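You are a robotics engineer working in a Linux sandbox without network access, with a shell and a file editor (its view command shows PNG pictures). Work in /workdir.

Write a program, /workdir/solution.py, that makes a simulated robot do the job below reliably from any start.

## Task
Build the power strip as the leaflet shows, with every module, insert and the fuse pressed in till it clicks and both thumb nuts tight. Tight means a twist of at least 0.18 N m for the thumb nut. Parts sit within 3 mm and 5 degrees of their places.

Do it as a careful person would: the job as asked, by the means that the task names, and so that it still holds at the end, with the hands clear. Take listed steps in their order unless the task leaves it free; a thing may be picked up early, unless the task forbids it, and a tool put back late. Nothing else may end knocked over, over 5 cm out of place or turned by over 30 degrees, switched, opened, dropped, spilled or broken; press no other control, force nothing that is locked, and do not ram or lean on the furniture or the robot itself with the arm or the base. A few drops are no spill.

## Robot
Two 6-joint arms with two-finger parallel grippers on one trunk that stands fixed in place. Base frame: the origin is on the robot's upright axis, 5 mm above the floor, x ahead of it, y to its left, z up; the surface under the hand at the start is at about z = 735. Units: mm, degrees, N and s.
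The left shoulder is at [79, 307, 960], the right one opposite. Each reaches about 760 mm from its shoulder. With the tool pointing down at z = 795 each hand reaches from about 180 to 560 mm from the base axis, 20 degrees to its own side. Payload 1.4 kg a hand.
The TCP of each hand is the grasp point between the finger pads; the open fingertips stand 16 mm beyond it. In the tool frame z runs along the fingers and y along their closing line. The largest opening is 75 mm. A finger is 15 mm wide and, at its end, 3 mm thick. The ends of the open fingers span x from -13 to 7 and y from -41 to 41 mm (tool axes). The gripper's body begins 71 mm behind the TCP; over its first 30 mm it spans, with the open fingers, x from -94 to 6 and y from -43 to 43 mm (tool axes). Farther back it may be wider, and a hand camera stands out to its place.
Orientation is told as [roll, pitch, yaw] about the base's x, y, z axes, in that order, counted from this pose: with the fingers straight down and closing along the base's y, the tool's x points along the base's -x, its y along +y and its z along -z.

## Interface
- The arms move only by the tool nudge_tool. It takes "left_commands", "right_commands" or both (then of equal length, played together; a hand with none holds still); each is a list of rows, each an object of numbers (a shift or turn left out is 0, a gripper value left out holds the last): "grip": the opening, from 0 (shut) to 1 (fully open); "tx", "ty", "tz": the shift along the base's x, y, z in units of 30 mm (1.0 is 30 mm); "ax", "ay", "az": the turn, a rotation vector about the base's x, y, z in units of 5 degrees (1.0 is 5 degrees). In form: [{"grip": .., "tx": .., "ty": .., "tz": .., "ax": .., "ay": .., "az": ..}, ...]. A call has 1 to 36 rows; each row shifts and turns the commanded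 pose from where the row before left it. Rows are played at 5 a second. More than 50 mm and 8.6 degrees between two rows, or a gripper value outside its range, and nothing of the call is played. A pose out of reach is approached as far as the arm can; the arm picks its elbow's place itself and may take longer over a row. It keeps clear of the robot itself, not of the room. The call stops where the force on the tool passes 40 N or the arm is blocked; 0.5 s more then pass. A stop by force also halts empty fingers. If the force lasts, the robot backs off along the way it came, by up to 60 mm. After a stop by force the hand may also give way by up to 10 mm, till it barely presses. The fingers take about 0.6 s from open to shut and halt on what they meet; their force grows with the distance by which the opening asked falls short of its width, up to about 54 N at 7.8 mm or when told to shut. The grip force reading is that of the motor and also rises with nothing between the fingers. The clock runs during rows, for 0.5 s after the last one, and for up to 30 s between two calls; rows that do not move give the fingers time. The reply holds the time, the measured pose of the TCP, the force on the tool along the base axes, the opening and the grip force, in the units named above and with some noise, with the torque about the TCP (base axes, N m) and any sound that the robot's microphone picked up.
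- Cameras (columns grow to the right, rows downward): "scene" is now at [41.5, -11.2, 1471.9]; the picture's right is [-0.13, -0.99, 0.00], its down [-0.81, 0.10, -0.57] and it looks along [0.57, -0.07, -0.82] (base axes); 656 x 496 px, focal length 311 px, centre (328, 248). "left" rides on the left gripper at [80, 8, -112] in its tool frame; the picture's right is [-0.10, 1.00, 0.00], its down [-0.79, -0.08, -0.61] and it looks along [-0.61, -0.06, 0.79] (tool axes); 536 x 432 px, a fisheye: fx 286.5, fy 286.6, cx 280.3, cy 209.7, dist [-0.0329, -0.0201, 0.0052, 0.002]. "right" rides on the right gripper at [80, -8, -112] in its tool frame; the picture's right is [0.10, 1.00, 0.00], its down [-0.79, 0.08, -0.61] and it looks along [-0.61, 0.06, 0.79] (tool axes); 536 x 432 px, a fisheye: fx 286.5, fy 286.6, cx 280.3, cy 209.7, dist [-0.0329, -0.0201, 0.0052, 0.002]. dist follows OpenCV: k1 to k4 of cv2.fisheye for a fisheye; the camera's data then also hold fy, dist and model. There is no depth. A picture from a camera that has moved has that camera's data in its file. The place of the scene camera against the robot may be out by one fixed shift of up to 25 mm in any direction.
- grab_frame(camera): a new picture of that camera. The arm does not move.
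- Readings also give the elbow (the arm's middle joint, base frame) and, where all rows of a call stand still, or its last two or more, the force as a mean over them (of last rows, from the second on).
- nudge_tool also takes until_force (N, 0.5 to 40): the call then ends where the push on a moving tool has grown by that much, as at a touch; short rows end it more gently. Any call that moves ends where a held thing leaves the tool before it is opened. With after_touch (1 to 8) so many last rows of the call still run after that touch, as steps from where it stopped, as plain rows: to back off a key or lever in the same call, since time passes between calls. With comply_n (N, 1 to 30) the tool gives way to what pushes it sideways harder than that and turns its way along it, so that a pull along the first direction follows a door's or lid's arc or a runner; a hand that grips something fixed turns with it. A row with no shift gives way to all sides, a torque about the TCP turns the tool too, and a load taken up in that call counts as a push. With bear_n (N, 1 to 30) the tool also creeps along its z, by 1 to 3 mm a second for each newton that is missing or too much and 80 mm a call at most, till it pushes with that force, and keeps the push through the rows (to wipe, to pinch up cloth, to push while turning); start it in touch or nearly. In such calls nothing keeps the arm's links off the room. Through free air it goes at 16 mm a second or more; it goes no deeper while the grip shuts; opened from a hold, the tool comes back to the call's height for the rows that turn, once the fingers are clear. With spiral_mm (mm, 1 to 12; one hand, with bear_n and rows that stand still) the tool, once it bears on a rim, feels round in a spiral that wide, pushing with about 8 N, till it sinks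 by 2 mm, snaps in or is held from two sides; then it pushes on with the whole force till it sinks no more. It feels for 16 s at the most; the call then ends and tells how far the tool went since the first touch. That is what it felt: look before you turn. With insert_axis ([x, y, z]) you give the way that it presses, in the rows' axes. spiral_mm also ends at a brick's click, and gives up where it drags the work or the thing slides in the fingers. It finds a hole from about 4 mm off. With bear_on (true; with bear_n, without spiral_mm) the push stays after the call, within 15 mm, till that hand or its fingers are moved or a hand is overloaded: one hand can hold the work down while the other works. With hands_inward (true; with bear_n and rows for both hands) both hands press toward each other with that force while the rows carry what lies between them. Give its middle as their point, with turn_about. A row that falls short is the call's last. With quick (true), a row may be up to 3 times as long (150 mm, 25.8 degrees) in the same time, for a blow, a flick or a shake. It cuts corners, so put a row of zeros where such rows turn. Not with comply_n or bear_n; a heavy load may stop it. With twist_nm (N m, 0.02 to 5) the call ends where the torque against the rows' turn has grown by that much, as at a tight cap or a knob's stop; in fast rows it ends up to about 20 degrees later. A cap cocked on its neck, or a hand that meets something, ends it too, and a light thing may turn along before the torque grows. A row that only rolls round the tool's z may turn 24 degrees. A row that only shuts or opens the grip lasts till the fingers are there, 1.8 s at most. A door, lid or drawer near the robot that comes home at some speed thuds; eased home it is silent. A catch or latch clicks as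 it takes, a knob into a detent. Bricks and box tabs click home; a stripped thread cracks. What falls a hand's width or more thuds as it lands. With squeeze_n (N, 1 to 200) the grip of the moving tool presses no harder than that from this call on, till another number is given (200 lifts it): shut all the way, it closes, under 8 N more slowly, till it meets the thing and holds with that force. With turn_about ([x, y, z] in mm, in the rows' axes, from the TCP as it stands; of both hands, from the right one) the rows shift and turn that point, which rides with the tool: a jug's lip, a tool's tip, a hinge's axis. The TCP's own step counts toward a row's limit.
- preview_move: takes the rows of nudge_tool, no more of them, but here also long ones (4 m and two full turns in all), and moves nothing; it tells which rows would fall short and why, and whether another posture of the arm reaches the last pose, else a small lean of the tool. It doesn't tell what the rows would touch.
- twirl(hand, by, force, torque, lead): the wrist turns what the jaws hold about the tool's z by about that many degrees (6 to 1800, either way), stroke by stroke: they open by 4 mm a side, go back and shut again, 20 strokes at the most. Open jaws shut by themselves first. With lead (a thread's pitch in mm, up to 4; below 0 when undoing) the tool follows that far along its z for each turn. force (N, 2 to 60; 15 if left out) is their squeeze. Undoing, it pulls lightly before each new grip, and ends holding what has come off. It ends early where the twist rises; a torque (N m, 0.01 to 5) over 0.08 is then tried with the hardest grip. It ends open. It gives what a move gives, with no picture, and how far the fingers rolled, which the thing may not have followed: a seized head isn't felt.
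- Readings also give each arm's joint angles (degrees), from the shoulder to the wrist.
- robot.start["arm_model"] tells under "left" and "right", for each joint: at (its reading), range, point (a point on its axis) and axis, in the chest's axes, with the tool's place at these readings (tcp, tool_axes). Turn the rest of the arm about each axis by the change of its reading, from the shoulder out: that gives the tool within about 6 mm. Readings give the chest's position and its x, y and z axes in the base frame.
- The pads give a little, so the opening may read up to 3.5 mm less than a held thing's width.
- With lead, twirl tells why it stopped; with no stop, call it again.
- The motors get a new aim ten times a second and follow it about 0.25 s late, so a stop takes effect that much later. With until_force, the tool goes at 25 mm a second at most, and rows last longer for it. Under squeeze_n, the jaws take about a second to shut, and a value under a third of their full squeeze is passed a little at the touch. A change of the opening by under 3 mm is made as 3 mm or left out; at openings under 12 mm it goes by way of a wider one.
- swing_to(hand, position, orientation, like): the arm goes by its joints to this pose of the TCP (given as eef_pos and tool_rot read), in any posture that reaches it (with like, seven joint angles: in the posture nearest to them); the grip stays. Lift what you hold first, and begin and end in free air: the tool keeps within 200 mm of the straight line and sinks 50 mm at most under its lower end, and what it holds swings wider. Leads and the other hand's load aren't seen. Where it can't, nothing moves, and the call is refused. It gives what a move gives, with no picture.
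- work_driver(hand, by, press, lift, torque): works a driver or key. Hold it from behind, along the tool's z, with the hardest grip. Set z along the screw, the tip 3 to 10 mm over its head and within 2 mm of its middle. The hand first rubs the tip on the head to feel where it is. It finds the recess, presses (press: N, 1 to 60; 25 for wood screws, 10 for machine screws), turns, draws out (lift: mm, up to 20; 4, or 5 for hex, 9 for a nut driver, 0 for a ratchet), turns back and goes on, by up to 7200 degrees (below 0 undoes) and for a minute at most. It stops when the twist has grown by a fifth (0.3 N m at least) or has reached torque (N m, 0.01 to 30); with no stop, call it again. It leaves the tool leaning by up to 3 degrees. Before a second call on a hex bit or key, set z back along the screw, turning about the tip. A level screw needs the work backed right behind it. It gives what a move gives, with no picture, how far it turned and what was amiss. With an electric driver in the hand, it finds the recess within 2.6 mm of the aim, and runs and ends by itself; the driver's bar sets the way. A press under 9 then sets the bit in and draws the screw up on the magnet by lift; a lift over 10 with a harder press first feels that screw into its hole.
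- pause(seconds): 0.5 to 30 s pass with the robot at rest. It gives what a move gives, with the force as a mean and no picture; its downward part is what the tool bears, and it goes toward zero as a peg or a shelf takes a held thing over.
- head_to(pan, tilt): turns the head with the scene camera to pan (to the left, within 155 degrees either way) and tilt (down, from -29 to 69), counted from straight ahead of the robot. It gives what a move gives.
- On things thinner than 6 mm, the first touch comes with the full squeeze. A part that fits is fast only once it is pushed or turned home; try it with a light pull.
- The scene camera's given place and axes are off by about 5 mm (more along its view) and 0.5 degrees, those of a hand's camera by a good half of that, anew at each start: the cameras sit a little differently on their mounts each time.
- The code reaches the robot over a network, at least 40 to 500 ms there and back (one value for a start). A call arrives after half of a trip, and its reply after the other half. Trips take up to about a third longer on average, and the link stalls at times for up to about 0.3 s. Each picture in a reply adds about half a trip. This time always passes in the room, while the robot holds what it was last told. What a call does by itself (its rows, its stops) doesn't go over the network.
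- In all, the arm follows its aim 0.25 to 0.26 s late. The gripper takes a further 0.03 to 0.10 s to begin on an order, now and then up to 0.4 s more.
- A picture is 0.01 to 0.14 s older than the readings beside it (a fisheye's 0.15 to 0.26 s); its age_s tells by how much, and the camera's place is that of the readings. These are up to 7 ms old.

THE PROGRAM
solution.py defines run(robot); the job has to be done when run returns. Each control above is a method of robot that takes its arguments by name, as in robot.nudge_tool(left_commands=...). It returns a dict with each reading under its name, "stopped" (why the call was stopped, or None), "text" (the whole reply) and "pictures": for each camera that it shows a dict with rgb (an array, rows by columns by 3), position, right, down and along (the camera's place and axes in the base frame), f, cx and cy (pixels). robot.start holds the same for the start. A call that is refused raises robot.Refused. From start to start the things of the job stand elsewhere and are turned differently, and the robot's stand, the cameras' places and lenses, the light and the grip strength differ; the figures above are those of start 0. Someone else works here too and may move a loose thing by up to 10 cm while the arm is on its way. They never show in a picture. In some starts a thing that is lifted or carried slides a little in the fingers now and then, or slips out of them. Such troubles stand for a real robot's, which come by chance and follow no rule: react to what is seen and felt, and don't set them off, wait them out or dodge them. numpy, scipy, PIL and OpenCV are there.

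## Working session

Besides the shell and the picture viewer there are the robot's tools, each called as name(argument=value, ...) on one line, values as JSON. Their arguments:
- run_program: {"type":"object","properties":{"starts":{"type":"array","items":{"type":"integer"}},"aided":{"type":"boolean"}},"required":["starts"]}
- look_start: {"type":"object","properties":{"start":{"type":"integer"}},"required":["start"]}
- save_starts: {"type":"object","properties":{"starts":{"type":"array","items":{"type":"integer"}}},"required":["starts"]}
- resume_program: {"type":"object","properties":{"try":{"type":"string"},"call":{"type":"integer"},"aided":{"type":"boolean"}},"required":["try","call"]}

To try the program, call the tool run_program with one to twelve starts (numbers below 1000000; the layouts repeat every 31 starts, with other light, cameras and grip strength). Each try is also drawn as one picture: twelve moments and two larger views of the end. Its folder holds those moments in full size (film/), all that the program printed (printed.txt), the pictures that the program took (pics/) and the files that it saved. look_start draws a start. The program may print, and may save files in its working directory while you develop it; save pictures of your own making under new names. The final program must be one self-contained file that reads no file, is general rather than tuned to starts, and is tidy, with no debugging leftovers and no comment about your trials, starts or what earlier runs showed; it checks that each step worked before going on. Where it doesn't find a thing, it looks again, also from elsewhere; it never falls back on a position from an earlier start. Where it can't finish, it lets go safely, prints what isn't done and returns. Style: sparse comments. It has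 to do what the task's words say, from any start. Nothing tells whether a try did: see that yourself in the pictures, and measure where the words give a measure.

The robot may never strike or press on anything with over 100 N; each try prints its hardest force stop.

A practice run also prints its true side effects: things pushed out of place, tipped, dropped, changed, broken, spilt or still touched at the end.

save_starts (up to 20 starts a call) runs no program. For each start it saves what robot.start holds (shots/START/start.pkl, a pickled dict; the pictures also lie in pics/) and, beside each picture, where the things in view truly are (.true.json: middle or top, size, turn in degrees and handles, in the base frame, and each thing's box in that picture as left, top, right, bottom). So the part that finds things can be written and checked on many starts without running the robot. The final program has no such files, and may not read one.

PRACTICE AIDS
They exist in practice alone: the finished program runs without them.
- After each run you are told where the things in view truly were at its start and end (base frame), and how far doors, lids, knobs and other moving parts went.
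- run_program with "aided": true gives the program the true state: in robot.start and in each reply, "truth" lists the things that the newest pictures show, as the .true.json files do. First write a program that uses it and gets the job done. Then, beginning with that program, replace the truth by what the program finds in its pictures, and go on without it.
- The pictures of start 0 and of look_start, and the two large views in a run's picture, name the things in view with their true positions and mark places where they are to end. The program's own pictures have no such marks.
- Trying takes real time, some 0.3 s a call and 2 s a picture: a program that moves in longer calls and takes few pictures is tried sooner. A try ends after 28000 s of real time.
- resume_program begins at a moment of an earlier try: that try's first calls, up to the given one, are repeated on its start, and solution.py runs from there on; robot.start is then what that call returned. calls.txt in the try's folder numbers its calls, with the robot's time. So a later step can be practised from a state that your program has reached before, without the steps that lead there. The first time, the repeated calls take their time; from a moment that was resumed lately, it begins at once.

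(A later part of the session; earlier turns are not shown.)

```bash
cd /workdir && cat src/a_geom.py src/b_shapes.py src/c_parts.py
```

```text
"""Builds the modular power strip with two soft arms, guided by fitting part models to the pictures."""
import contextlib
import itertools
from dataclasses import dataclass

import cv2
import numpy as np
from scipy import ndimage
from scipy.linalg import block_diag
from scipy.spatial import ConvexHull
from scipy.spatial.transform import Rotation

# ---------------------------------------------------------------- geometry (mm, degrees, 4x4 poses)

UP = np.array([0.0, 0.0, 1.0])
norm = np.linalg.norm


def unit(v):
    v = np.asarray(v, float)
    return v / np.maximum(norm(v, axis=-1, keepdims=True), 1e-12)


def shift(*p):
    p = np.asarray(p[0] if len(p) == 1 else p, float)
    T = np.zeros(p.shape[:-1] + (4, 4)) + np.eye(4)
    T[..., :3, 3] = p
    return T


def turn(axis, angle):
    c, s = np.cos(np.radians(angle)), np.sin(np.radians(angle))
    i, j = (axis + 1) % 3, (axis + 2) % 3
    T = np.zeros(np.shape(angle) + (4, 4)) + np.eye(4)
    T[..., i, i], T[..., i, j], T[..., j, i], T[..., j, j] = c, -s, s, c
    return T


def inv(T):
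    out = np.eye(4)
    out[:3, :3] = T[:3, :3].T
    out[:3, 3] = -T[:3, :3].T @ T[:3, 3]
    return out


def apply(T, points):
    return np.asarray(points, float) @ T[:3, :3].T + T[:3, 3]


def moved(T, step, about=None):
    """T shifted by step[:3] and turned by the rotation vector step[3:] about a point, by default its origin."""
    about = T[:3, 3] if about is None else about
    R = Rotation.from_rotvec(step[3:6], degrees=True).as_matrix()
    out = np.eye(4)
    out[:3, :3] = R @ T[:3, :3]
    out[:3, 3] = R @ (T[:3, 3] - about) + about + step[:3]
    return out


def offset(A, B):
    """The step that takes pose A to pose B."""
    spin = Rotation.from_matrix(B[:3, :3] @ A[:3, :3].T).as_rotvec(degrees=True)
    return np.r_[B[:3, 3] - A[:3, 3], spin]


def carried(J, origin, point):
    """Turns the derivatives of a pose at its origin into those at a point that rides with it."""
    return np.r_[J[:3] + np.radians(np.cross(J[3:], point - origin, axis=0)), J[3:]]


def raised(T, height):
    return shift(0, 0, height) @ T


def angle(a, b):
    return np.degrees(np.arccos(np.clip(unit(a) @ unit(b), -1, 1)))


def bearing(v):
    return np.degrees(np.arctan2(v[1], v[0]))


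def wrap(a, period=360):
    return (a + period / 2) % period - period / 2


# ---------------------------------------------------------------- shapes

# Rough colours under a light in which the table is grey 130. None: the brightness can't be foreseen.
PAINT = {
    "table": (130, 130, 130), "black": (36, 36, 38), "hole": (14, 14, 14), "dark": (48, 48, 50),
    "copper": (150, 90, 45), "stripe": (135, 115, 25), "white": (150, 150, 152), "red": (140, 35, 35),
    "grey": (82, 85, 92), "beige": (145, 130, 105), "label": (45, 40, 80), "green": (35, 85, 50),
    "blue": (35, 70, 135), "yellow": (155, 120, 20), "orange": (160, 72, 15), "cream": (145, 142, 128),
    "wood": (140, 105, 60), "finger": (40, 40, 40), "metal": None,
}
PAINT_NAMES = list(PAINT)
PAINT_RGB = np.array([PAINT[name] or (130, 130, 135) for name in PAINT_NAMES], float)
FINGER, METAL = PAINT_NAMES.index("finger"), PAINT_NAMES.index("metal")


class Solid:
    """A convex body: half-spaces, at most one cylinder along z, and the holes cut from it."""

    def __init__(self, paint, planes, lines, corners, tube=None, holes=()):
        self.paint = PAINT_NAMES.index(paint)
        self.planes, self.lines, self.corners = np.array(planes, float), lines, np.array(corners, float)
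        self.tube, self.holes = tube, holes
        self.middle = (self.corners.min(0) + self.corners.max(0)) / 2
        self.radius = norm(self.corners - self.middle, axis=1).max()

    def span(self, origin, rays):
        """Where the rays enter and leave, with the surface normals there."""
        normals = self.planes[:, :3]
        slope = rays @ normals.T
        slope[np.abs(slope) < 1e-9] = 1e-9
        t = (self.planes[:, 3] - normals @ origin) / slope
        enter, leave = np.where(slope < 0, t, -np.inf), np.where(slope > 0, t, np.inf)
        t0, t1, n0, n1 = enter.max(1), leave.min(1), normals[enter.argmax(1)], normals[leave.argmin(1)]
        if self.tube:
            o, r = origin[:2] - self.tube[:2], self.tube[2]
            a, b = (rays[:, :2] ** 2).sum(1) + 1e-12, rays[:, :2] @ o
            square = b * b - a * (o @ o - r * r)
            root = np.sqrt(np.maximum(square, 0))
            for sign, ends, faces in ((-1, t0, n0), (1, t1, n1)):
                wall = (-b + sign * root) / a
                use = sign * wall < sign * ends
                ends[use] = wall[use]
                faces[use] = np.c_[(o + rays[use, :2] * wall[use, None]) / r, np.zeros(use.sum())]
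            t1[square < 0] = -np.inf
        return t0, t1, n0, n1

    def hit(self, origin, rays):
        t, far, normal, _ = self.span(origin, rays)
        paint = np.full(len(rays), self.paint)
        for hole in self.holes:
            h0, h1, _, wall = hole.span(origin, rays)
            inside = (h0 <= t + 1e-3) & (t <= h1)
            t[inside], normal[inside], paint[inside] = h1[inside], -wall[inside], hole.paint
        t[(t > far - 1e-4) | (t < 0)] = np.inf
        return t, normal, paint

    def edges(self, eye, spacing):
        """Points and tangents along all edges and, as seen from the eye, the outline."""
        lines, found = list(self.lines), []
        if self.tube:
            x, y, r = self.tube
            heights = self.corners[:, 2].min(), self.corners[:, 2].max()
            a = np.linspace(0, 2 * np.pi, max(12, int(2 * np.pi * r / spacing)), endpoint=False)
            for z in heights:
                found.append(np.c_[x + r * np.cos(a), y + r * np.sin(a), z + 0 * a, -np.sin(a), np.cos(a), 0 * a])
            away = np.hypot(eye[0] - x, eye[1] - y)
            for side in (-1, 1) if away > r else ():
                a = np.arctan2(eye[1] - y, eye[0] - x) + side * np.arccos(r / away)
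                lines.append([np.array([x + r * np.cos(a), y + r * np.sin(a), z]) for z in heights])
        for a, b in lines:
            n = int(norm(b - a) / spacing + 0.3)
            if n:
                found.append(np.c_[a + np.outer((np.arange(n) + 0.5) / n, b - a), np.tile(unit(b - a), (n, 1))])
        for hole in self.holes:
            found += hole.edges(eye, spacing)
        return found


def box(paint, length, width, z0, z1, x=0.0, y=0.0, holes=()):
    lo, hi = np.array([x - length / 2, y - width / 2, z0]), np.array([x + length / 2, y + width / 2, z1])
    corners = np.array(list(itertools.product(*zip(lo, hi))))
    lines = [(a, b) for a, b in itertools.combinations(corners, 2) if (a != b).sum() == 1]
    if z1 - z0 < 0.5:
        lines = [(a, b) for a, b in lines if a[2] == b[2] == z1]
    return Solid(paint, np.c_[np.r_[np.eye(3), -np.eye(3)], np.r_[hi, -lo]], lines, corners, holes=holes)


def rod(paint, diameter, z0, z1, x=0.0, y=0.0, holes=()):
    r = diameter / 2
    corners = list(itertools.product((x - r, x + r), (y - r, y + r), (z0, z1)))
    return Solid(paint, [(0, 0, 1, z1), (0, 0, -1, -z0)], [], corners, (x, y, r), holes)


def wedge(paint, corners, lines=()):
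    corners = np.array(corners, float)
    planes = np.unique(ConvexHull(corners).equations.round(5), axis=0) * [1, 1, 1, -1]
    return Solid(paint, planes, [(corners[i], corners[j]) for i, j in lines], corners)


@dataclass
class Body:
    """Solids drawn at nominal size, with the scale and pose that they have in the room."""
    solids: list
    pose: np.ndarray
    scale: float = 1.0

    def at(self, pose):
        return Body(self.solids, pose, self.scale)

    def edges(self, eye, spacing):
        eye = apply(inv(self.pose), eye) / self.scale
        found = np.concatenate([e for solid in self.solids for e in solid.edges(eye, spacing / self.scale)])
        return found[:, :3] * self.scale, found[:, 3:]

    def bounds(self):
        corners = np.concatenate([solid.corners for solid in self.solids]) * self.scale
        return corners.min(0), corners.max(0)


def cast(bodies, eye, rays):
    """Distance, normal, paint and body index of what each ray meets first; else the table."""
    n = len(rays)
    depth, normal, paint, owner = np.full(n, np.inf), np.tile(UP, (n, 1)), np.zeros(n, int), np.full(n, -1)
    for index, body in enumerate(bodies):
        origin, local = (eye - body.pose[:3, 3]) @ body.pose[:3, :3] / body.scale, rays @ body.pose[:3, :3]
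        for solid in body.solids:
            to = solid.middle - origin
            near = np.flatnonzero(to @ to - np.maximum(local @ to, 0) ** 2 < solid.radius ** 2)
            if len(near):
                t, faces, paints = solid.hit(origin, local[near])
                first = t * body.scale < depth[near]
                i = near[first]
                depth[i], paint[i], owner[i] = t[first] * body.scale, paints[first], index
                normal[i] = faces[first] @ body.pose[:3, :3].T
    return depth, normal, paint, owner


# ---------------------------------------------------------------- the kit, at nominal size
# Each part has its origin under its middle. On the strip x runs from the fuse to the data module,
# and the yellow stripe lies towards -y.

FLOOR, WALL_TOP, STUD_TOP, STUD_X, BAY = 6.8, 20.2, 55.0, 162.1, 48.05
MODULE_H, BLOCK_H, INSERT_H, FUSE_H, NUT_H, COVER_H, PLATE = 36.0, 30.0, 29.0, 32.0, 15.0, 20.7, 4.0
POCKET_X = 11.15


def module(paint, *holes):
    return [box(paint, 47, 45, 11, MODULE_H, holes=holes), box(paint, 44.8, 44.9, 0, 11)]


def mains(paint):
    return module(paint, rod(paint, 38.7, 20, MODULE_H)) + [rod("hole", 4.9, 20, 20.1, x=x) for x in (-9.6, 9.6)]


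def insert(paint):
    return [box(paint, 14.6, 16.6, 0, INSERT_H, holes=[box("hole", 11, 8.6, 19, INSERT_H)])]


def drawing(x, y, slant):
    corners = [(x + u, y + v + slant * u, z) for z in (0.1, 0) for u, v in ((-59, -12), (59, -12), (59, 12), (-59, 12))]
    return wedge("dark", corners, [(0, 1), (1, 2), (2, 3), (3, 0)])


SHAPES = {
    "channel": [box("black", 368, 75.7, 3, FLOOR), box("stripe", 352.7, 7.2, FLOOR, FLOOR + 0.1, y=-32.4)]
    + [box("black", 1.9, 46.4, FLOOR, 15, x=k * BAY) for k in range(-3, 4)]
    + [solid for s in (-1, 1) for solid in (
        box("black", 360, 2.45, FLOOR, WALL_TOP, y=24.4 * s), box("copper", 287, 4.25, FLOOR, FLOOR + 0.1, y=9 * s),
        rod("metal", 5, FLOOR, 41, x=STUD_X * s), rod("metal", 6, 41, STUD_TOP, x=STUD_X * s))],
    "cover": [solid for s in (-1, 1) for solid in (
        box("metal", 360, 2.2, 0, COVER_H, y=24.9 * s),
        box("metal", 35.5, 47.6, COVER_H - PLATE, COVER_H, x=162.25 * s,
            holes=[rod("hole", 6.9, COVER_H - PLATE, COVER_H, x=STUD_X * s)]))],
    "fuse module": module("dark", rod("hole", 12.6, 16, MODULE_H)),
    "white module": mains("white"),
    "red module": mains("red"),
    "charger": module("grey") + [solid for y in (-9.1, 9.1) for solid in (
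        box("hole", 13, 5, MODULE_H, MODULE_H + 0.1, y=y), box("blue", 10.8, 1.9, MODULE_H, MODULE_H + 0.2, y=y))],
    "data module": module("beige", *(box("beige", 15.4, 17.4, 16, MODULE_H, x=POCKET_X * s) for s in (-1, 1)))
    + [box("label", 38.6, 7, MODULE_H, MODULE_H + 0.2, y=-16.1)],
    "end block": [box("green", 30, 45, 0, BLOCK_H, holes=[rod("hole", 6.8, 0, BLOCK_H)])],
    "blue insert": insert("blue"),
    "yellow insert": insert("yellow"),
    "fuse": [rod("orange", 18, 20, FUSE_H), rod("cream", 11.8, 4, 20), rod("metal", 10, 0, 4)],
    "nut": [rod("dark", 24.2, 5, NUT_H, holes=[rod("hole", 6, 5, NUT_H)]), rod("dark", 13, 0, 5)],
    "leaflet": [box("metal", 420, 300, -4, 0, y=159), drawing(135.5, 71.5, 0), drawing(0, 78, -0.25),
                drawing(-134, 197, -0.25), rod("dark", 22, 0, 0.1, x=-121, y=133)],
}
UNSCALED, ROUND = ("fingers", "leaflet"), ("fuse", "nut")
LEAFLET_LEAN = 60


def extent(kind):
    return np.ptp(Body(SHAPES[kind], np.eye(4)).bounds(), axis=0)


def twins(kind):
    """The turns that leave a part as it is."""
    return turn(2, np.arange(0, 360, 15 if kind in ROUND else 360 if kind in ("data module", "channel") else 180))


def rests(kind, scale):
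    """The ways in which a part can lie with its middle over the origin: upright, on its sides, upside down."""
    if kind in ("channel", "cover"):
        return [np.eye(4)]
    sides = [turn(1, 81 if kind == "fuse" else 90)] + ([] if kind in ROUND else [turn(0, 90), turn(1, -90), turn(0, -90)])
    corners = np.concatenate([solid.corners for solid in SHAPES[kind]]) * scale
    poses = [tilt @ shift(0, 0, -extent(kind)[2] * scale / 2) for tilt in (np.eye(4), *sides, turn(1, 180))]
    return [raised(pose, -apply(pose, corners)[:, 2].min()) for pose in poses]


def finger_solids(gap):
    """The gripper as its own camera sees it, in the tool frame."""
    tip = [(7, 0, 16), (7, 2.5, 16), (-5, 0, 16), (-5, 2.5, 16), (7, 0.3, -9), (7, 7, -9), (-26, 0.3, -9), (-26, 7, -9)]
    root = tip[4:] + [(7, 27, -51), (7, 27, -71), (7, 3, -71), (-60, 1, -49), (-94, 1, -62), (-94, 27, -62), (-94, 1, -71)]
    solids = [wedge("finger", list(itertools.product((-94, 8), (-45, 45), (-200, -63))))]
    for s in (-1, 1):
        for corners, lines in ((tip, [(0, 1), (0, 2), (1, 5), (2, 6)]), (root, [])):
            solids.append(wedge("finger", [(x, s * (gap / 2 + y), z) for x, y, z in corners], lines))
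    return solids
```

```bash
cd /workdir && cat src/d_vision.py src/e_arm.py src/f_belief.py
```

```text
# ---------------------------------------------------------------- vision

OPPONENT = np.array([[0.33, 0.34, 0.33], [0.6, -0.6, 0.0], [0.3, 0.3, -0.6]], np.float32)


def sample(image, uv):
    flat = np.nan_to_num(uv.reshape(-1, 2), nan=-9).astype(np.float32)
    padded = np.resize(flat, (len(flat) // 1024 + 1, 1024, 2))
    out = cv2.remap(image, padded, None, cv2.INTER_LINEAR, borderMode=cv2.BORDER_REPLICATE)
    return out.reshape((-1,) + image.shape[2:])[:len(flat)].reshape(uv.shape[:-1] + image.shape[2:])


class View:
    """A picture with its lens, the camera's pose and the bodies known to stand in the way."""

    def __init__(self, picture, arm=None):
        self.rgb = np.asarray(picture["rgb"], np.float32)
        self.focal = np.array([picture["f"], picture.get("fy", picture["f"])])
        self.centre = np.array([picture["cx"], picture["cy"]]) - 0.5
        self.dist = picture.get("dist")
        self.arm, self.screens = arm, []
        self.pose = self.given = self.given_pose(picture)
        self.tones = cv2.GaussianBlur(self.rgb @ OPPONENT.T, (0, 0), 0.7)

    @staticmethod
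    def given_pose(picture):
        pose = shift(picture["position"])
        pose[:3, :3] = Rotation.from_matrix(np.c_[picture["right"], picture["down"], picture["along"]]).as_matrix()
        return pose

    @property
    def eye(self):
        return self.pose[:3, 3]

    def bend(self, theta):
        return 1 + np.polyval(np.r_[self.dist[::-1], 0], theta * theta)

    def project(self, points):
        p = apply(inv(self.pose), points)
        if self.dist is None:
            return p[..., :2] / np.maximum(p[..., 2:], 1) * self.focal + self.centre
        r = np.hypot(p[..., 0], p[..., 1]) + 1e-9
        theta = np.minimum(np.arctan2(r, p[..., 2]), 1.5)
        return p[..., :2] * (theta * self.bend(theta) / r)[..., None] * self.focal + self.centre

    def rays(self, uv):
        p = (np.asarray(uv, float) - self.centre) / self.focal
        r = norm(p, axis=-1, keepdims=True) + 1e-9
        theta = np.arctan(r)
        for _ in range(0 if self.dist is None else 6):
            theta = r / self.bend(theta)
        return np.concatenate([p / r * np.sin(theta), np.cos(theta)], -1) @ self.pose[:3, :3].T

    def on_plane(self, uv, z):
        rays = self.rays(uv)
        return self.eye + rays * (z - self.eye[2]) / np.minimum(rays[..., 2:], -1e-3)

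    def shows(self, uv, border=5):
        inside = ((uv > border) & (uv < np.array(self.rgb.shape[1::-1]) - 1 - border)).all(-1)
        if self.dist is not None:
            inside &= norm((uv - self.centre) / self.focal, axis=-1) < 0.99 - border / self.focal[0]
        return inside


class Outline:
    """The edges of a body that a view should show, with the step of colour expected across each."""

    def __init__(self, view, body, others=(), pitch=3.0):
        lo, hi = body.bounds()
        nearest = np.clip(apply(inv(body.pose), view.eye), lo, hi)
        distance = norm(apply(body.pose, nearest) - view.eye) + 15
        points, tangents = body.edges(view.eye, pitch * distance / view.focal[0])
        uv, across = self.lay(view, body.pose, points, tangents)
        keep = view.shows(uv)
        points, tangents, uv, across = points[keep], tangents[keep], uv[keep], across[keep]
        reach = norm(apply(body.pose, points) - view.eye, axis=1)
        steps = np.array([0, -0.4, 0.4, -2.0, 2.0, -5.0, 5.0])
        rays = view.rays(uv + steps[:, None, None] * across).reshape(-1, 3)
        depth, normal, paint, owner = (a.reshape((7, len(uv)) + a.shape[1:])
                                       for a in cast([body, *others, *view.screens], view.eye, rays))
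        depth = np.minimum(depth, 1e4)
        tone = PAINT_RGB[paint] * (0.8 + 0.2 * normal[..., 2:]) @ OPPONENT.T

        def differ(i, j):
            return (paint[i] != paint[j]) | ((normal[i] * normal[j]).sum(1) < 0.7)

        step, wide = tone[2] - tone[1], tone[4] - tone[3]
        strong = np.minimum(norm(wide, axis=1), norm(step, axis=1)) > 0.165 * (tone[1] + tone[2])[:, 0]
        shaded = (paint[1] == paint[2]) & (paint[1] != METAL) & (np.abs(normal[1, :, 2] - normal[2, :, 2]) > 0.7)
        cliff = np.abs(depth[1] - depth[2]) > 0.08 * reach
        keep = (depth[0] > reach - 0.6) & (differ(1, 2) | cliff) & ~((paint == FINGER) & (owner > 0)).any(0)
        keep &= norm(tone[3] - tone[1], axis=1) + norm(tone[4] - tone[2], axis=1) < 0.7 * norm(step, axis=1) + 8
        keep &= strong | ~(differ(1, 3) | differ(2, 4))
        self.points, self.tangents = points[keep], tangents[keep]
        self.expected = (unit(step) * (strong | shaded)[:, None])[keep]
        self.faintest = np.where(strong, 2.0, 1.0)[keep]
        self.weight = np.where(strong, 1.0, 0.45)[keep]
        self.paints = paint[1:3].T[keep]

    @staticmethod
    def lay(view, pose, points, tangents):
        uv = view.project(apply(pose, points))
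        along = unit(view.project(apply(pose, points + 0.2 * tangents)) - uv)
        return uv, along[..., ::-1] * [1, -1]

    def profile(self, view, uv, across, steps):
        """Edge strength (about 1 is the faintest that counts) at so many pixels beside each point."""
        spots = uv[:, None] + steps[:, None] * across[:, None]
        along, d = across[:, None, ::-1] * [1.2, -1.2], 0.7 * across[:, None]
        before, after = (sum(sample(view.tones, spots + k * along + s * d) for k in (-1, 0, 1)) / 3 for s in (-1, 1))
        strength = norm(after - before, axis=-1)
        agreement = ((after - before) * self.expected[:, None]).sum(-1)
        known = self.expected.any(1)[:, None]
        strength = np.where(known, np.clip(2 * agreement, 0, strength), strength)
        level = (after + before)[..., 0].mean(1, keepdims=True) / 2
        return strength / ((1.2 + 0.008 * level) * self.faintest[:, None])

    def match(self, view, pose, radius):
        """For each point: its place and normal in the picture, how far off the edge is, and how clear."""
        uv, across = self.lay(view, pose, self.points, self.tangents)
        steps = np.arange(-radius - 0.5, radius + 0.51, 0.5)
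        s = self.profile(view, uv, across, steps)
        a, b, c = s[:, :-2], s[:, 1:-1], s[:, 2:]
        merit = np.where((b >= a) & (b > c), b / (b + 3), 0) * np.exp(-0.6 * (steps[1:-1] / radius) ** 2)
        i, j = np.arange(len(uv)), merit.argmax(1)
        a, b, c = a[i, j], b[i, j], c[i, j]
        gap = steps[j + 1] + 0.25 * (a - c) / np.minimum(a - 2 * b + c, -1e-6)
        clear = np.where(merit[i, j] > 0, np.clip(b - 0.6, 0, 1.2) / 1.2, 0)
        return uv, across, np.where(clear > 0, gap, 0), clear


@dataclass
class Fit:
    pose: np.ndarray
    expected: float = 0.0       # how many edge points should show
    count: float = 0.0          # how many were found
    info: np.ndarray = None     # inverse covariance of a step of the pose, from the picture alone
    good: bool = False

    @property
    def share(self):
        return self.count / max(self.expected, 12)

    @property
    def merit(self):
        return self.count - 0.7 * (self.expected - self.count)


def stiffness(sigmas, axes=None):
    """Inverse covariance of a step, from deviations along and about the given axes."""
    B = np.kron(np.eye(2), np.eye(3) if axes is None else axes[:3, :3])
    return B @ np.diag(1 / np.square(np.asarray(sigmas, float))) @ B.T


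def refine(view, body, prior, others=(), radii=(5, 3, 2), anchor=None):
    """Moves a body until its edges lie on those of the picture; the prior ties it to the anchor pose."""
    pose, anchor = body.pose, body.pose if anchor is None else anchor
    fit = Fit(pose)
    for radius in radii:
        outline = Outline(view, body.at(pose), others)
        if len(outline.points) < 6:
            return Fit(pose)
        trust = min(1.0, 30 / outline.weight.sum())
        for _ in range(2):
            uv, across, gap, clear = outline.match(view, pose, radius)
            goal = uv + across * gap[:, None]
            for tolerance in (0.5 * radius, 0.3 * radius, 0.2 * radius):
                world = apply(pose, outline.points)
                here = view.project(world)
                miss = ((goal - here) * across).sum(1)
                pull = np.stack([((view.project(world + 0.1 * e) - here) * across).sum(1) * 10 for e in np.eye(3)], 1)
                J = np.c_[pull, np.radians(np.cross(world - pose[:3, 3], pull))]
                w = trust * outline.weight * clear / (1 + (miss / tolerance) ** 2) ** 2
                info = J.T @ (J * w[:, None])
                pose = moved(pose, np.linalg.solve(info + prior, J.T @ (w * miss) + prior @ offset(pose, anchor)))
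        fit = Fit(pose, outline.weight.sum(), outline.weight @ (clear * (np.abs(miss) < 0.9)), info)
    return fit


def sweep(view, body, span, others=(), heights=(0,), turns=(0,), grain=2.2):
    """Slides a body over a square of places, in steps of so many pixels; gives the best pose and its score."""
    outline = Outline(view, body, others, pitch=4.0)
    if len(outline.points) < 8:
        return body.pose, 0.0
    pick = np.linspace(0, len(outline.points) - 1, min(len(outline.points), 120)).astype(int)
    expected, weight, known = outline.expected[pick], outline.weight[pick], outline.expected[pick].any(1)
    middle = np.median(apply(body.pose, outline.points[pick]), axis=0)
    step = max(grain * norm(middle - view.eye) / view.focal[0], span / 14)
    line = np.arange(-int(span / step), int(span / step) + 1) * step
    shifts = np.array([(x, y, z) for x in line for y in line for z in heights], np.float32)
    reach = 0.8 * step * view.focal[0] / norm(middle - view.eye)
    best = body.pose, 0.0
    for a in turns:
        pose = moved(body.pose, np.array([0, 0, 0, 0, 0, a]), middle)
        _, across = outline.lay(view, pose, outline.points[pick], outline.tangents[pick])
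        uv = view.project(apply(pose, outline.points[pick]) + shifts[:, None])
        before, after = sample(view.tones, uv - reach * across), sample(view.tones, uv + reach * across)
        strength = norm(after - before, axis=-1)
        strength = np.where(known, np.clip(2 * ((after - before) * expected).sum(-1), 0, strength), strength)
        strength /= (3 + 0.012 * (after + before)[..., 0]) * outline.faintest[pick] ** 1.6
        score = (strength ** 2 / (1 + strength ** 2) * view.shows(uv, 3)) @ weight / weight.sum()
        if score.max() > best[1]:
            best = shift(shifts[score.argmax()]) @ pose, score.max()
    return best


def locate(view, body, spread, others):
    """The best fit of a body whose pose is known with this covariance."""
    outline = Outline(view, body, others)
    if outline.weight.sum() < 8:
        return Fit(body.pose)
    middle = np.median(apply(body.pose, outline.points), axis=0)
    lever = carried(np.eye(6), body.pose[:3, 3], middle)
    doubt = np.sqrt(np.diag(lever @ spread @ lever.T))
    pixels = doubt[:3].max() * view.focal[0] / norm(middle - view.eye)

    def from_(start, radii):
        return refine(view, body.at(start), np.linalg.inv(spread), others, radii, body.pose)

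    fits = [from_(body.pose, (5, 3, 2) if pixels > 1.2 else (3, 2))]
    if pixels > 2.5 and fits[0].share < 0.9:
        heights, turns = (np.array([0, -1.5, 1.5])[:1 + 2 * (d > small)] * d for d, small in ((doubt[2], 4), (doubt[5], 1)))
        fits.append(from_(sweep(view, body, 3 * doubt[:3].max(), others, heights, turns)[0], (7, 5, 3, 2)))
        for hop in np.random.default_rng(0).multivariate_normal(np.zeros(6), spread, 2 + 4 * (pixels > 6)):
            best = max(fits, key=lambda fit: fit.merit)
            fits.append(from_(moved(best.pose, hop * min(3 / pixels, 0.7)), (7, 4, 3, 2)))
    return max(fits, key=lambda fit: fit.merit)


# ---------------------------------------------------------------- arms

LINKS = [((0, 0, 0), 2), ((20, 0, 0), 1), ((0, 0, 264), 1), ((-60, 0, 245), 1), ((0, 0, 74), 0), ((0, 0, 0), 2)]
TCP = np.array([44, 0, 166.4])
LOWEST, HIGHEST = np.array([-125, -75, 22, -88, -87, -117]), np.array([125, 110, 174, 88, 87, 117])
SPRING = np.radians([80, 80, 80, 10, 10, 10])   # N m per degree between a joint and its aim
DRAG = np.array([0.42, 0.8, 0.45, 0.35, 0.5, 0.5])  # degrees by which friction keeps a joint behind its aim
DOWN = np.diag([-1.0, 1, -1, 1])
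OPEN = 75.0


def shoulder(side):
    return np.array([60.0, 300 * side, 960])


def frames(side, q):
    """The frames of the base, the six links and the tool."""
    chain = [shift(shoulder(side))]
    for (link, axis), a in zip(LINKS, q):
        chain.append(chain[-1] @ shift(link) @ turn(axis, a))
    return chain + [chain[-1] @ shift(TCP)]


def room_of(q):
    """By how many degrees joint angles keep off the joints' ends."""
    return np.minimum(q - LOWEST, HIGHEST - q).min(-1)


def inverse(side, T):
    """Joint angles for one tool pose or many."""
    R = T[..., :3, :3]
    w = T[..., :3, 3] - R @ TCP - shoulder(side)
    swing = np.arctan2(w[..., 1], w[..., 0])
    c, s = np.cos(swing)[..., None], np.sin(swing)[..., None]
    out, left = c * R[..., 0, :] + s * R[..., 1, :], c * R[..., 1, :] - s * R[..., 0, :]
    pitch = np.arctan2(out[..., 2], R[..., 2, 2]) % (2 * np.pi)
    r, z = np.hypot(w[..., 0], w[..., 1]) - 20 - 74 * np.sin(pitch), w[..., 2] - 74 * np.cos(pitch)
    upper, fore = 264, np.hypot(60, 245)
    cosine = (r * r + z * z - upper ** 2 - fore ** 2) / (2 * upper * fore)
    bend = np.arccos(np.clip(cosine, -1, 1))
    lift = np.arctan2(r, z) - np.arctan2(fore * np.sin(bend), upper + fore * np.cos(bend))
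    elbow = bend + np.arctan2(60, 245)
    return np.degrees(np.stack([swing, lift, elbow, pitch - lift - elbow, np.arcsin(np.clip(-left[..., 2], -1, 1)),
                                np.arctan2(left[..., 0], left[..., 1])], -1))


def jacobian(side, q, point):
    """The step of a point, given in the tool frame, for one degree of each joint."""
    chain = frames(side, q)
    point = chain[-1][..., :3, :] @ np.r_[point, 1]
    columns = [(np.radians(np.cross(frame[..., :3, axis], point - frame[..., :3, 3])), frame[..., :3, axis])
               for frame, (_, axis) in zip(chain[1:], LINKS)]
    return np.stack([np.concatenate(column, -1) for column in columns], -1)


def strain(side, q, point, force, torque=(0, 0, 0)):
    """How far the joints' aims have to lie beyond q to exert a force and a torque at a point of the tool."""
    return np.r_[np.degrees(force) / 1000, torque] @ jacobian(side, q, point) / SPRING


def line(A, B, stride):
    """Poses from A (left out) to B, about so many millimetres apart."""
    step = offset(A, B)
    n = int(np.ceil(max(norm(step[:3]), 4 * norm(step[3:]), 1e-3) / stride))
    return [moved(A, step * (i + 1) / n) for i in range(n)]


class Trouble(Exception):
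    """Something has failed that another attempt may put right."""


class Arm:
    """Moves one arm in terms of its own readings, making up for the friction in its joints."""

    def __init__(self, robot, name):
        self.robot, self.name, self.side = robot, name, 1 if name == "left" else -1
        self.read(robot.start)
        self.aim = self.q

    def read(self, reply):
        pose = shift(reply[self.name + "_eef_pos"])
        pose[:3, :3] = Rotation.from_euler("xyz", reply[self.name + "_tool_rot"], degrees=True).as_matrix()
        self.reply, self.pose = reply, pose @ DOWN
        self.q, self.gap = inverse(self.side, self.pose), reply[self.name + "_finger_gap"]
        self.heard = str(reply.get("heard") or "")

    def play(self, aims=(), gap=None, rest=0, **options):
        """Sends the joints' aims, one to a row."""
        rows = []
        for aim in np.clip(np.reshape(aims, (-1, 6)), LOWEST, HIGHEST):
            for n in itertools.count(1):
                poses = frames(self.side, np.linspace(self.aim, aim, n + 1).T)[-1]
                poses[:, :3, 3] = poses[:, :3, 3].round(1)   # the robot takes shifts in tenths of a millimetre
                steps = np.array([offset(a, b) for a, b in zip(poses, poses[1:])])
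                if norm(steps[:, :3], axis=1).max() < 48 and norm(steps[:, 3:], axis=1).max() < 8.4:
                    break
            rows += [dict(zip(("tx", "ty", "tz", "ax", "ay", "az"), map(float, step / [30, 30, 30, 5, 5, 5])))
                     for step in steps]
            self.aim = aim
        rows += [{} for _ in range(rest)]
        if gap is not None:
            rows[0]["grip"] = float(np.clip(gap / OPEN, 0, 1))
        for first in range(0, len(rows), 36):
            self.read(self.robot.nudge_tool(**{self.name + "_commands": rows[first:first + 36]}, **options))
            complaint = self.reply["stopped"] or [self.reply[key] for key in self.reply if "out of reach" in key]
            if complaint:
                self.reset_aim()
                raise Trouble(f"the {self.name} arm stopped short: {complaint}")

    def reset_aim(self):
        """After a stop the robot's aim is unknown; a swing to where the hand is makes it known again."""
        pose = {"position": self.reply[self.name + "_eef_pos"], "orientation": self.reply[self.name + "_tool_rot"]}
        self.aim = self.q
        with contextlib.suppress(self.robot.Refused):
            self.read(self.robot.swing_to(hand=self.name, **pose))

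    def follow(self, path, **options):
        """Goes along joint angles, of which the first are the present ones, with each aim ahead by its joint's drag."""
        self.play(path[1:] + DRAG * np.tanh(25 * len(path) * np.diff(path, axis=0)), **options)

    def relax(self):
        self.play(np.linspace(self.aim, self.q, 4)[1:])


# ---------------------------------------------------------------- what is known, as one Kalman filter

# Likely size of the flaws (mm, degrees) in the frames of an arm's base and its six links.
LINK_FLAWS = np.array([[12, 4, 5, .3, .6, .5], [.1, .1, .1, .02, .02, .1], [.1, .1, .3, .02, .2, .05], [.3, .1, .3, .02, .25, .05],
                       [.1, .1, .3, .02, 3.2, .05], [.1, .1, .2, 1.8, .02, .05], [.1, .1, .2, .02, .02, 1.4]])
MASSES = [(1.5, (0, 0, 130)), (1.0, (-50, 0, 120)), (0.45, (0, 0, 60)), (0.35, (0, 0, 20)), (0.7, (5, 0, 80))]
FLEX = np.array([0.05, 0.045, 0.04, 0.4, 0.7, 0.65])    # degrees per N m between a link and its motor
PLAY = np.array([0.14, 0.09, 0.09, 0.1, 0.1, 0.06])
DRIFT = np.array([0.35, 0.35, 0.3, 0.08, 0.08, 0.08])


@dataclass(eq=False)
class Part:
    kind: str
    local: np.ndarray = None    # pose on its carrier
    carrier: object = None      # an arm, another part, or None for the table
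    slots: slice = None


class Belief:
    """Estimates the arms' flaws, the cameras' mounts, the table's height, the kit's scale and the parts' poses."""

    def __init__(self, start, arms):
        self.x, self.P, self.parts = np.zeros(0), np.zeros((0, 0)), []
        self.slots = {"table": self.add([10], 738), "scale": self.add([0.05], 1), "scene": self.add([14] * 3 + [0.5] * 3)}
        self.mounts, self.postures = {}, {arm: arm.q for arm in arms}
        for arm in arms:
            self.mounts[arm] = inv(arm.pose) @ View.given_pose(start["pictures"][arm.name])
            self.slots[arm] = {"links": self.add(LINK_FLAWS.ravel()), "flex": self.add(0.03 + FLEX / 3, FLEX),
                               "play": self.add([0.05] * 6, PLAY), "drift": self.add(DRIFT),
                               "mount": self.add([2.5] * 3 + [0.3] * 3)}

    def add(self, sigmas, values=0):
        first = len(self.x)
        self.x = np.r_[self.x, np.zeros(len(sigmas)) + values]
        self.P = block_diag(self.P, np.diag(np.square(sigmas)))
        return slice(first, len(self.x))

    @property
    def table(self):
        return self.x[self.slots["table"]][0]

    @property
    def scale(self):
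        return self.x[self.slots["scale"]][0]

    def tool(self, arm, q=None, ahead=0):
        """A tool's true pose and its derivatives by the state: now, or at readings with the aims so far ahead."""
        slots, J = self.slots[arm], np.zeros((6, len(self.x)))
        q, ahead = (arm.q, arm.aim - arm.q) if q is None else (q, ahead)
        chain = frames(arm.side, q)
        spots = [(m, apply(frame, spot)) for (m, spot), frame in zip(MASSES, chain[2:])]
        load = np.array([sum(m * (spot - frame[:3, 3]) for m, spot in spots[max(i - 1, 0):]) @ np.cross(frame[:3, axis], UP)
                         for i, (frame, (_, axis)) in enumerate(zip(chain[1:], LINKS))]) * 0.00981
        load -= SPRING * ahead
        slack = np.tanh(load / 0.2)
        q = q + load * self.x[slots["flex"]] + slack * self.x[slots["play"]]
        flaws = [moved(np.eye(4), flaw) for flaw in self.x[slots["links"]].reshape(7, 6)]
        chain = [chain[0] @ flaws[0]]
        for (link, axis), a, flaw in zip(LINKS, q, flaws[1:]):
            chain.append(chain[-1] @ shift(link) @ turn(axis, a) @ flaw)
        pose = moved(chain[-1] @ shift(TCP), self.x[slots["drift"]])
        twists = [carried(np.kron(np.eye(2), frame[:3, :3]), frame[:3, 3], pose[:3, 3]) for frame in chain]
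        joints = np.array([t[:, 3 + axis] for t, (_, axis) in zip(twists[1:], LINKS)]).T
        J[:, slots["links"]], J[:, slots["drift"]] = np.hstack(twists), np.eye(6)
        J[:, slots["flex"]], J[:, slots["play"]] = joints * load, joints * slack
        return pose, J

    def joints(self, arm, goal, ahead=0):
        """The readings at which the tool truly has this pose."""
        read = goal
        for _ in range(4):
            read = read @ inv(self.tool(arm, inverse(arm.side, read), ahead)[0]) @ goal
        return inverse(arm.side, read)

    def main_flaws(self, arm):
        """The shift of an arm's base and the zeros of its joints, which will do for planning."""
        flaws = self.x[self.slots[arm]["links"]].reshape(7, 6)
        return shift(flaws[0, :3]), np.array([flaw[3 + axis] for flaw, (_, axis) in zip(flaws[1:], LINKS)])

    def camera(self, view):
        if view.arm is None:
            J = np.zeros((6, len(self.x)))
            J[:, self.slots["scene"]] = np.eye(6)
            return moved(view.given, self.x[self.slots["scene"]]), J
        (tool, J), slots = self.tool(view.arm), self.slots[view.arm]["mount"]
        pose = tool @ moved(self.mounts[view.arm], self.x[slots])
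        J = carried(J, tool[:3, 3], pose[:3, 3])
        J[:, slots] = np.kron(np.eye(2), tool[:3, :3])
        return pose, J

    def base(self, carrier):
        """A carrier's pose, its derivatives, and along which axes places on it grow with the kit's scale."""
        if isinstance(carrier, Arm):
            return *self.tool(carrier), np.zeros(3)
        if carrier is not None:
            return *self.place(carrier), np.ones(3)
        J = np.zeros((6, len(self.x)))
        J[2, self.slots["table"]] = 1
        return shift(0, 0, self.table), J, UP

    def place(self, part):
        base, J, grows = self.base(part.carrier)
        reach = part.local[:3, 3] * grows
        pose = base @ shift(reach * (self.scale - 1)) @ part.local
        J = carried(J, base[:3, 3], pose[:3, 3])
        J[:3, self.slots["scale"]] += (base[:3, :3] @ reach)[:, None]
        if part.slots:
            J[:, part.slots] = np.kron(np.eye(2), base[:3, :3])
        return pose, J

    def pose(self, part):
        return self.place(part)[0]

    def body(self, part):
        solids = finger_solids(part.carrier.gap) if part.kind == "fingers" else SHAPES[part.kind]
        return Body(solids, self.pose(part), 1.0 if part.kind in UNSCALED else self.scale)

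    def bodies(self, *without):
        return [self.body(part) for part in self.parts if part not in without]

    def put(self, part, carrier, pose, sigmas):
        """Starts a part's estimate afresh at a pose in the room; the doubts are along the carrier's axes."""
        if part.slots is None:
            part.slots = self.add(sigmas)
        if part not in self.parts:
            self.parts.append(part)
        base, _, grows = self.base(carrier)
        part.carrier, part.local = carrier, inv(base) @ pose
        part.local[:3, 3] /= 1 + grows * (self.scale - 1)
        self.P[part.slots], self.P[:, part.slots] = 0, 0
        self.loosen(part, sigmas)

    def loosen(self, part, sigmas):
        self.P[part.slots, part.slots] += np.diag(np.square(sigmas))

    def age(self, arm):
        """What the arm's model leaves unexplained changes as the arm moves on."""
        slots, kept = self.slots[arm]["drift"], np.exp(-np.sqrt(np.abs(arm.q - self.postures[arm]).max() / 60))
        self.x[slots] *= kept
        self.P[slots] *= kept
        self.P[:, slots] *= kept
        self.P[slots, slots] += np.diag(DRIFT ** 2 * (1 - kept ** 2))
        self.postures[arm] = arm.q

    def orient(self, view):
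        """Brings a view's pose up to date and gives its derivatives."""
        view.pose, J = self.camera(view)
        view.screens = [self.body(Part("fingers", np.eye(4), view.arm))] if view.arm else []
        return J

    def expect(self, view, part):
        """A part's body and the derivatives of where it seems to be in a view."""
        Jc, (pose, J) = self.orient(view), self.place(part)
        H = J - carried(Jc, view.eye, pose[:3, 3])
        if part.kind == "fingers":
            view.screens = []
        if part.kind not in UNSCALED:
            H[:3, self.slots["scale"]] -= (pose[:3, 3] - view.eye)[:, None] / self.scale
        return self.body(part), H

    def measure(self, view, part, least):
        """Fits a part where it is expected and, if this share of its edges is there, learns from the fit."""
        body, H = self.expect(view, part)
        S = H @ self.P @ H.T + np.diag([0.05] * 3 + [0.02] * 3) ** 2
        fit = locate(view, body, S, self.bodies(part))
        step = offset(body.pose, fit.pose)
        fit.good = fit.share >= least and step @ np.linalg.solve(S, step) < 40
        if fit.good:
            link = self.P @ H.T
            self.x += link @ np.linalg.solve(S, step)
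            self.P -= link @ np.linalg.solve(np.eye(6) + fit.info @ S, fit.info) @ link.T
            self.P = (self.P + self.P.T) / 2
            for each in self.parts:
                each.local, self.x[each.slots] = moved(each.local, self.x[each.slots]), 0
        return fit

    def anchor(self, view, channel, least=0.75):
        """Learns from the channel; if it doesn't fit, doubts its place and the arm's flaws and tries again."""
        fit, before = self.measure(view, channel, least), self.P.copy()
        if not fit.good and fit.expected > 150:
            links = self.slots[view.arm]["links"]
            self.P[links, links] += np.diag(LINK_FLAWS.ravel() / 4) ** 2
            self.loosen(channel, [2, 2, 0, 0, 0, 0.7])
            fit = self.measure(view, channel, least)
            self.P = self.P if fit.good else before
        return fit.good
```

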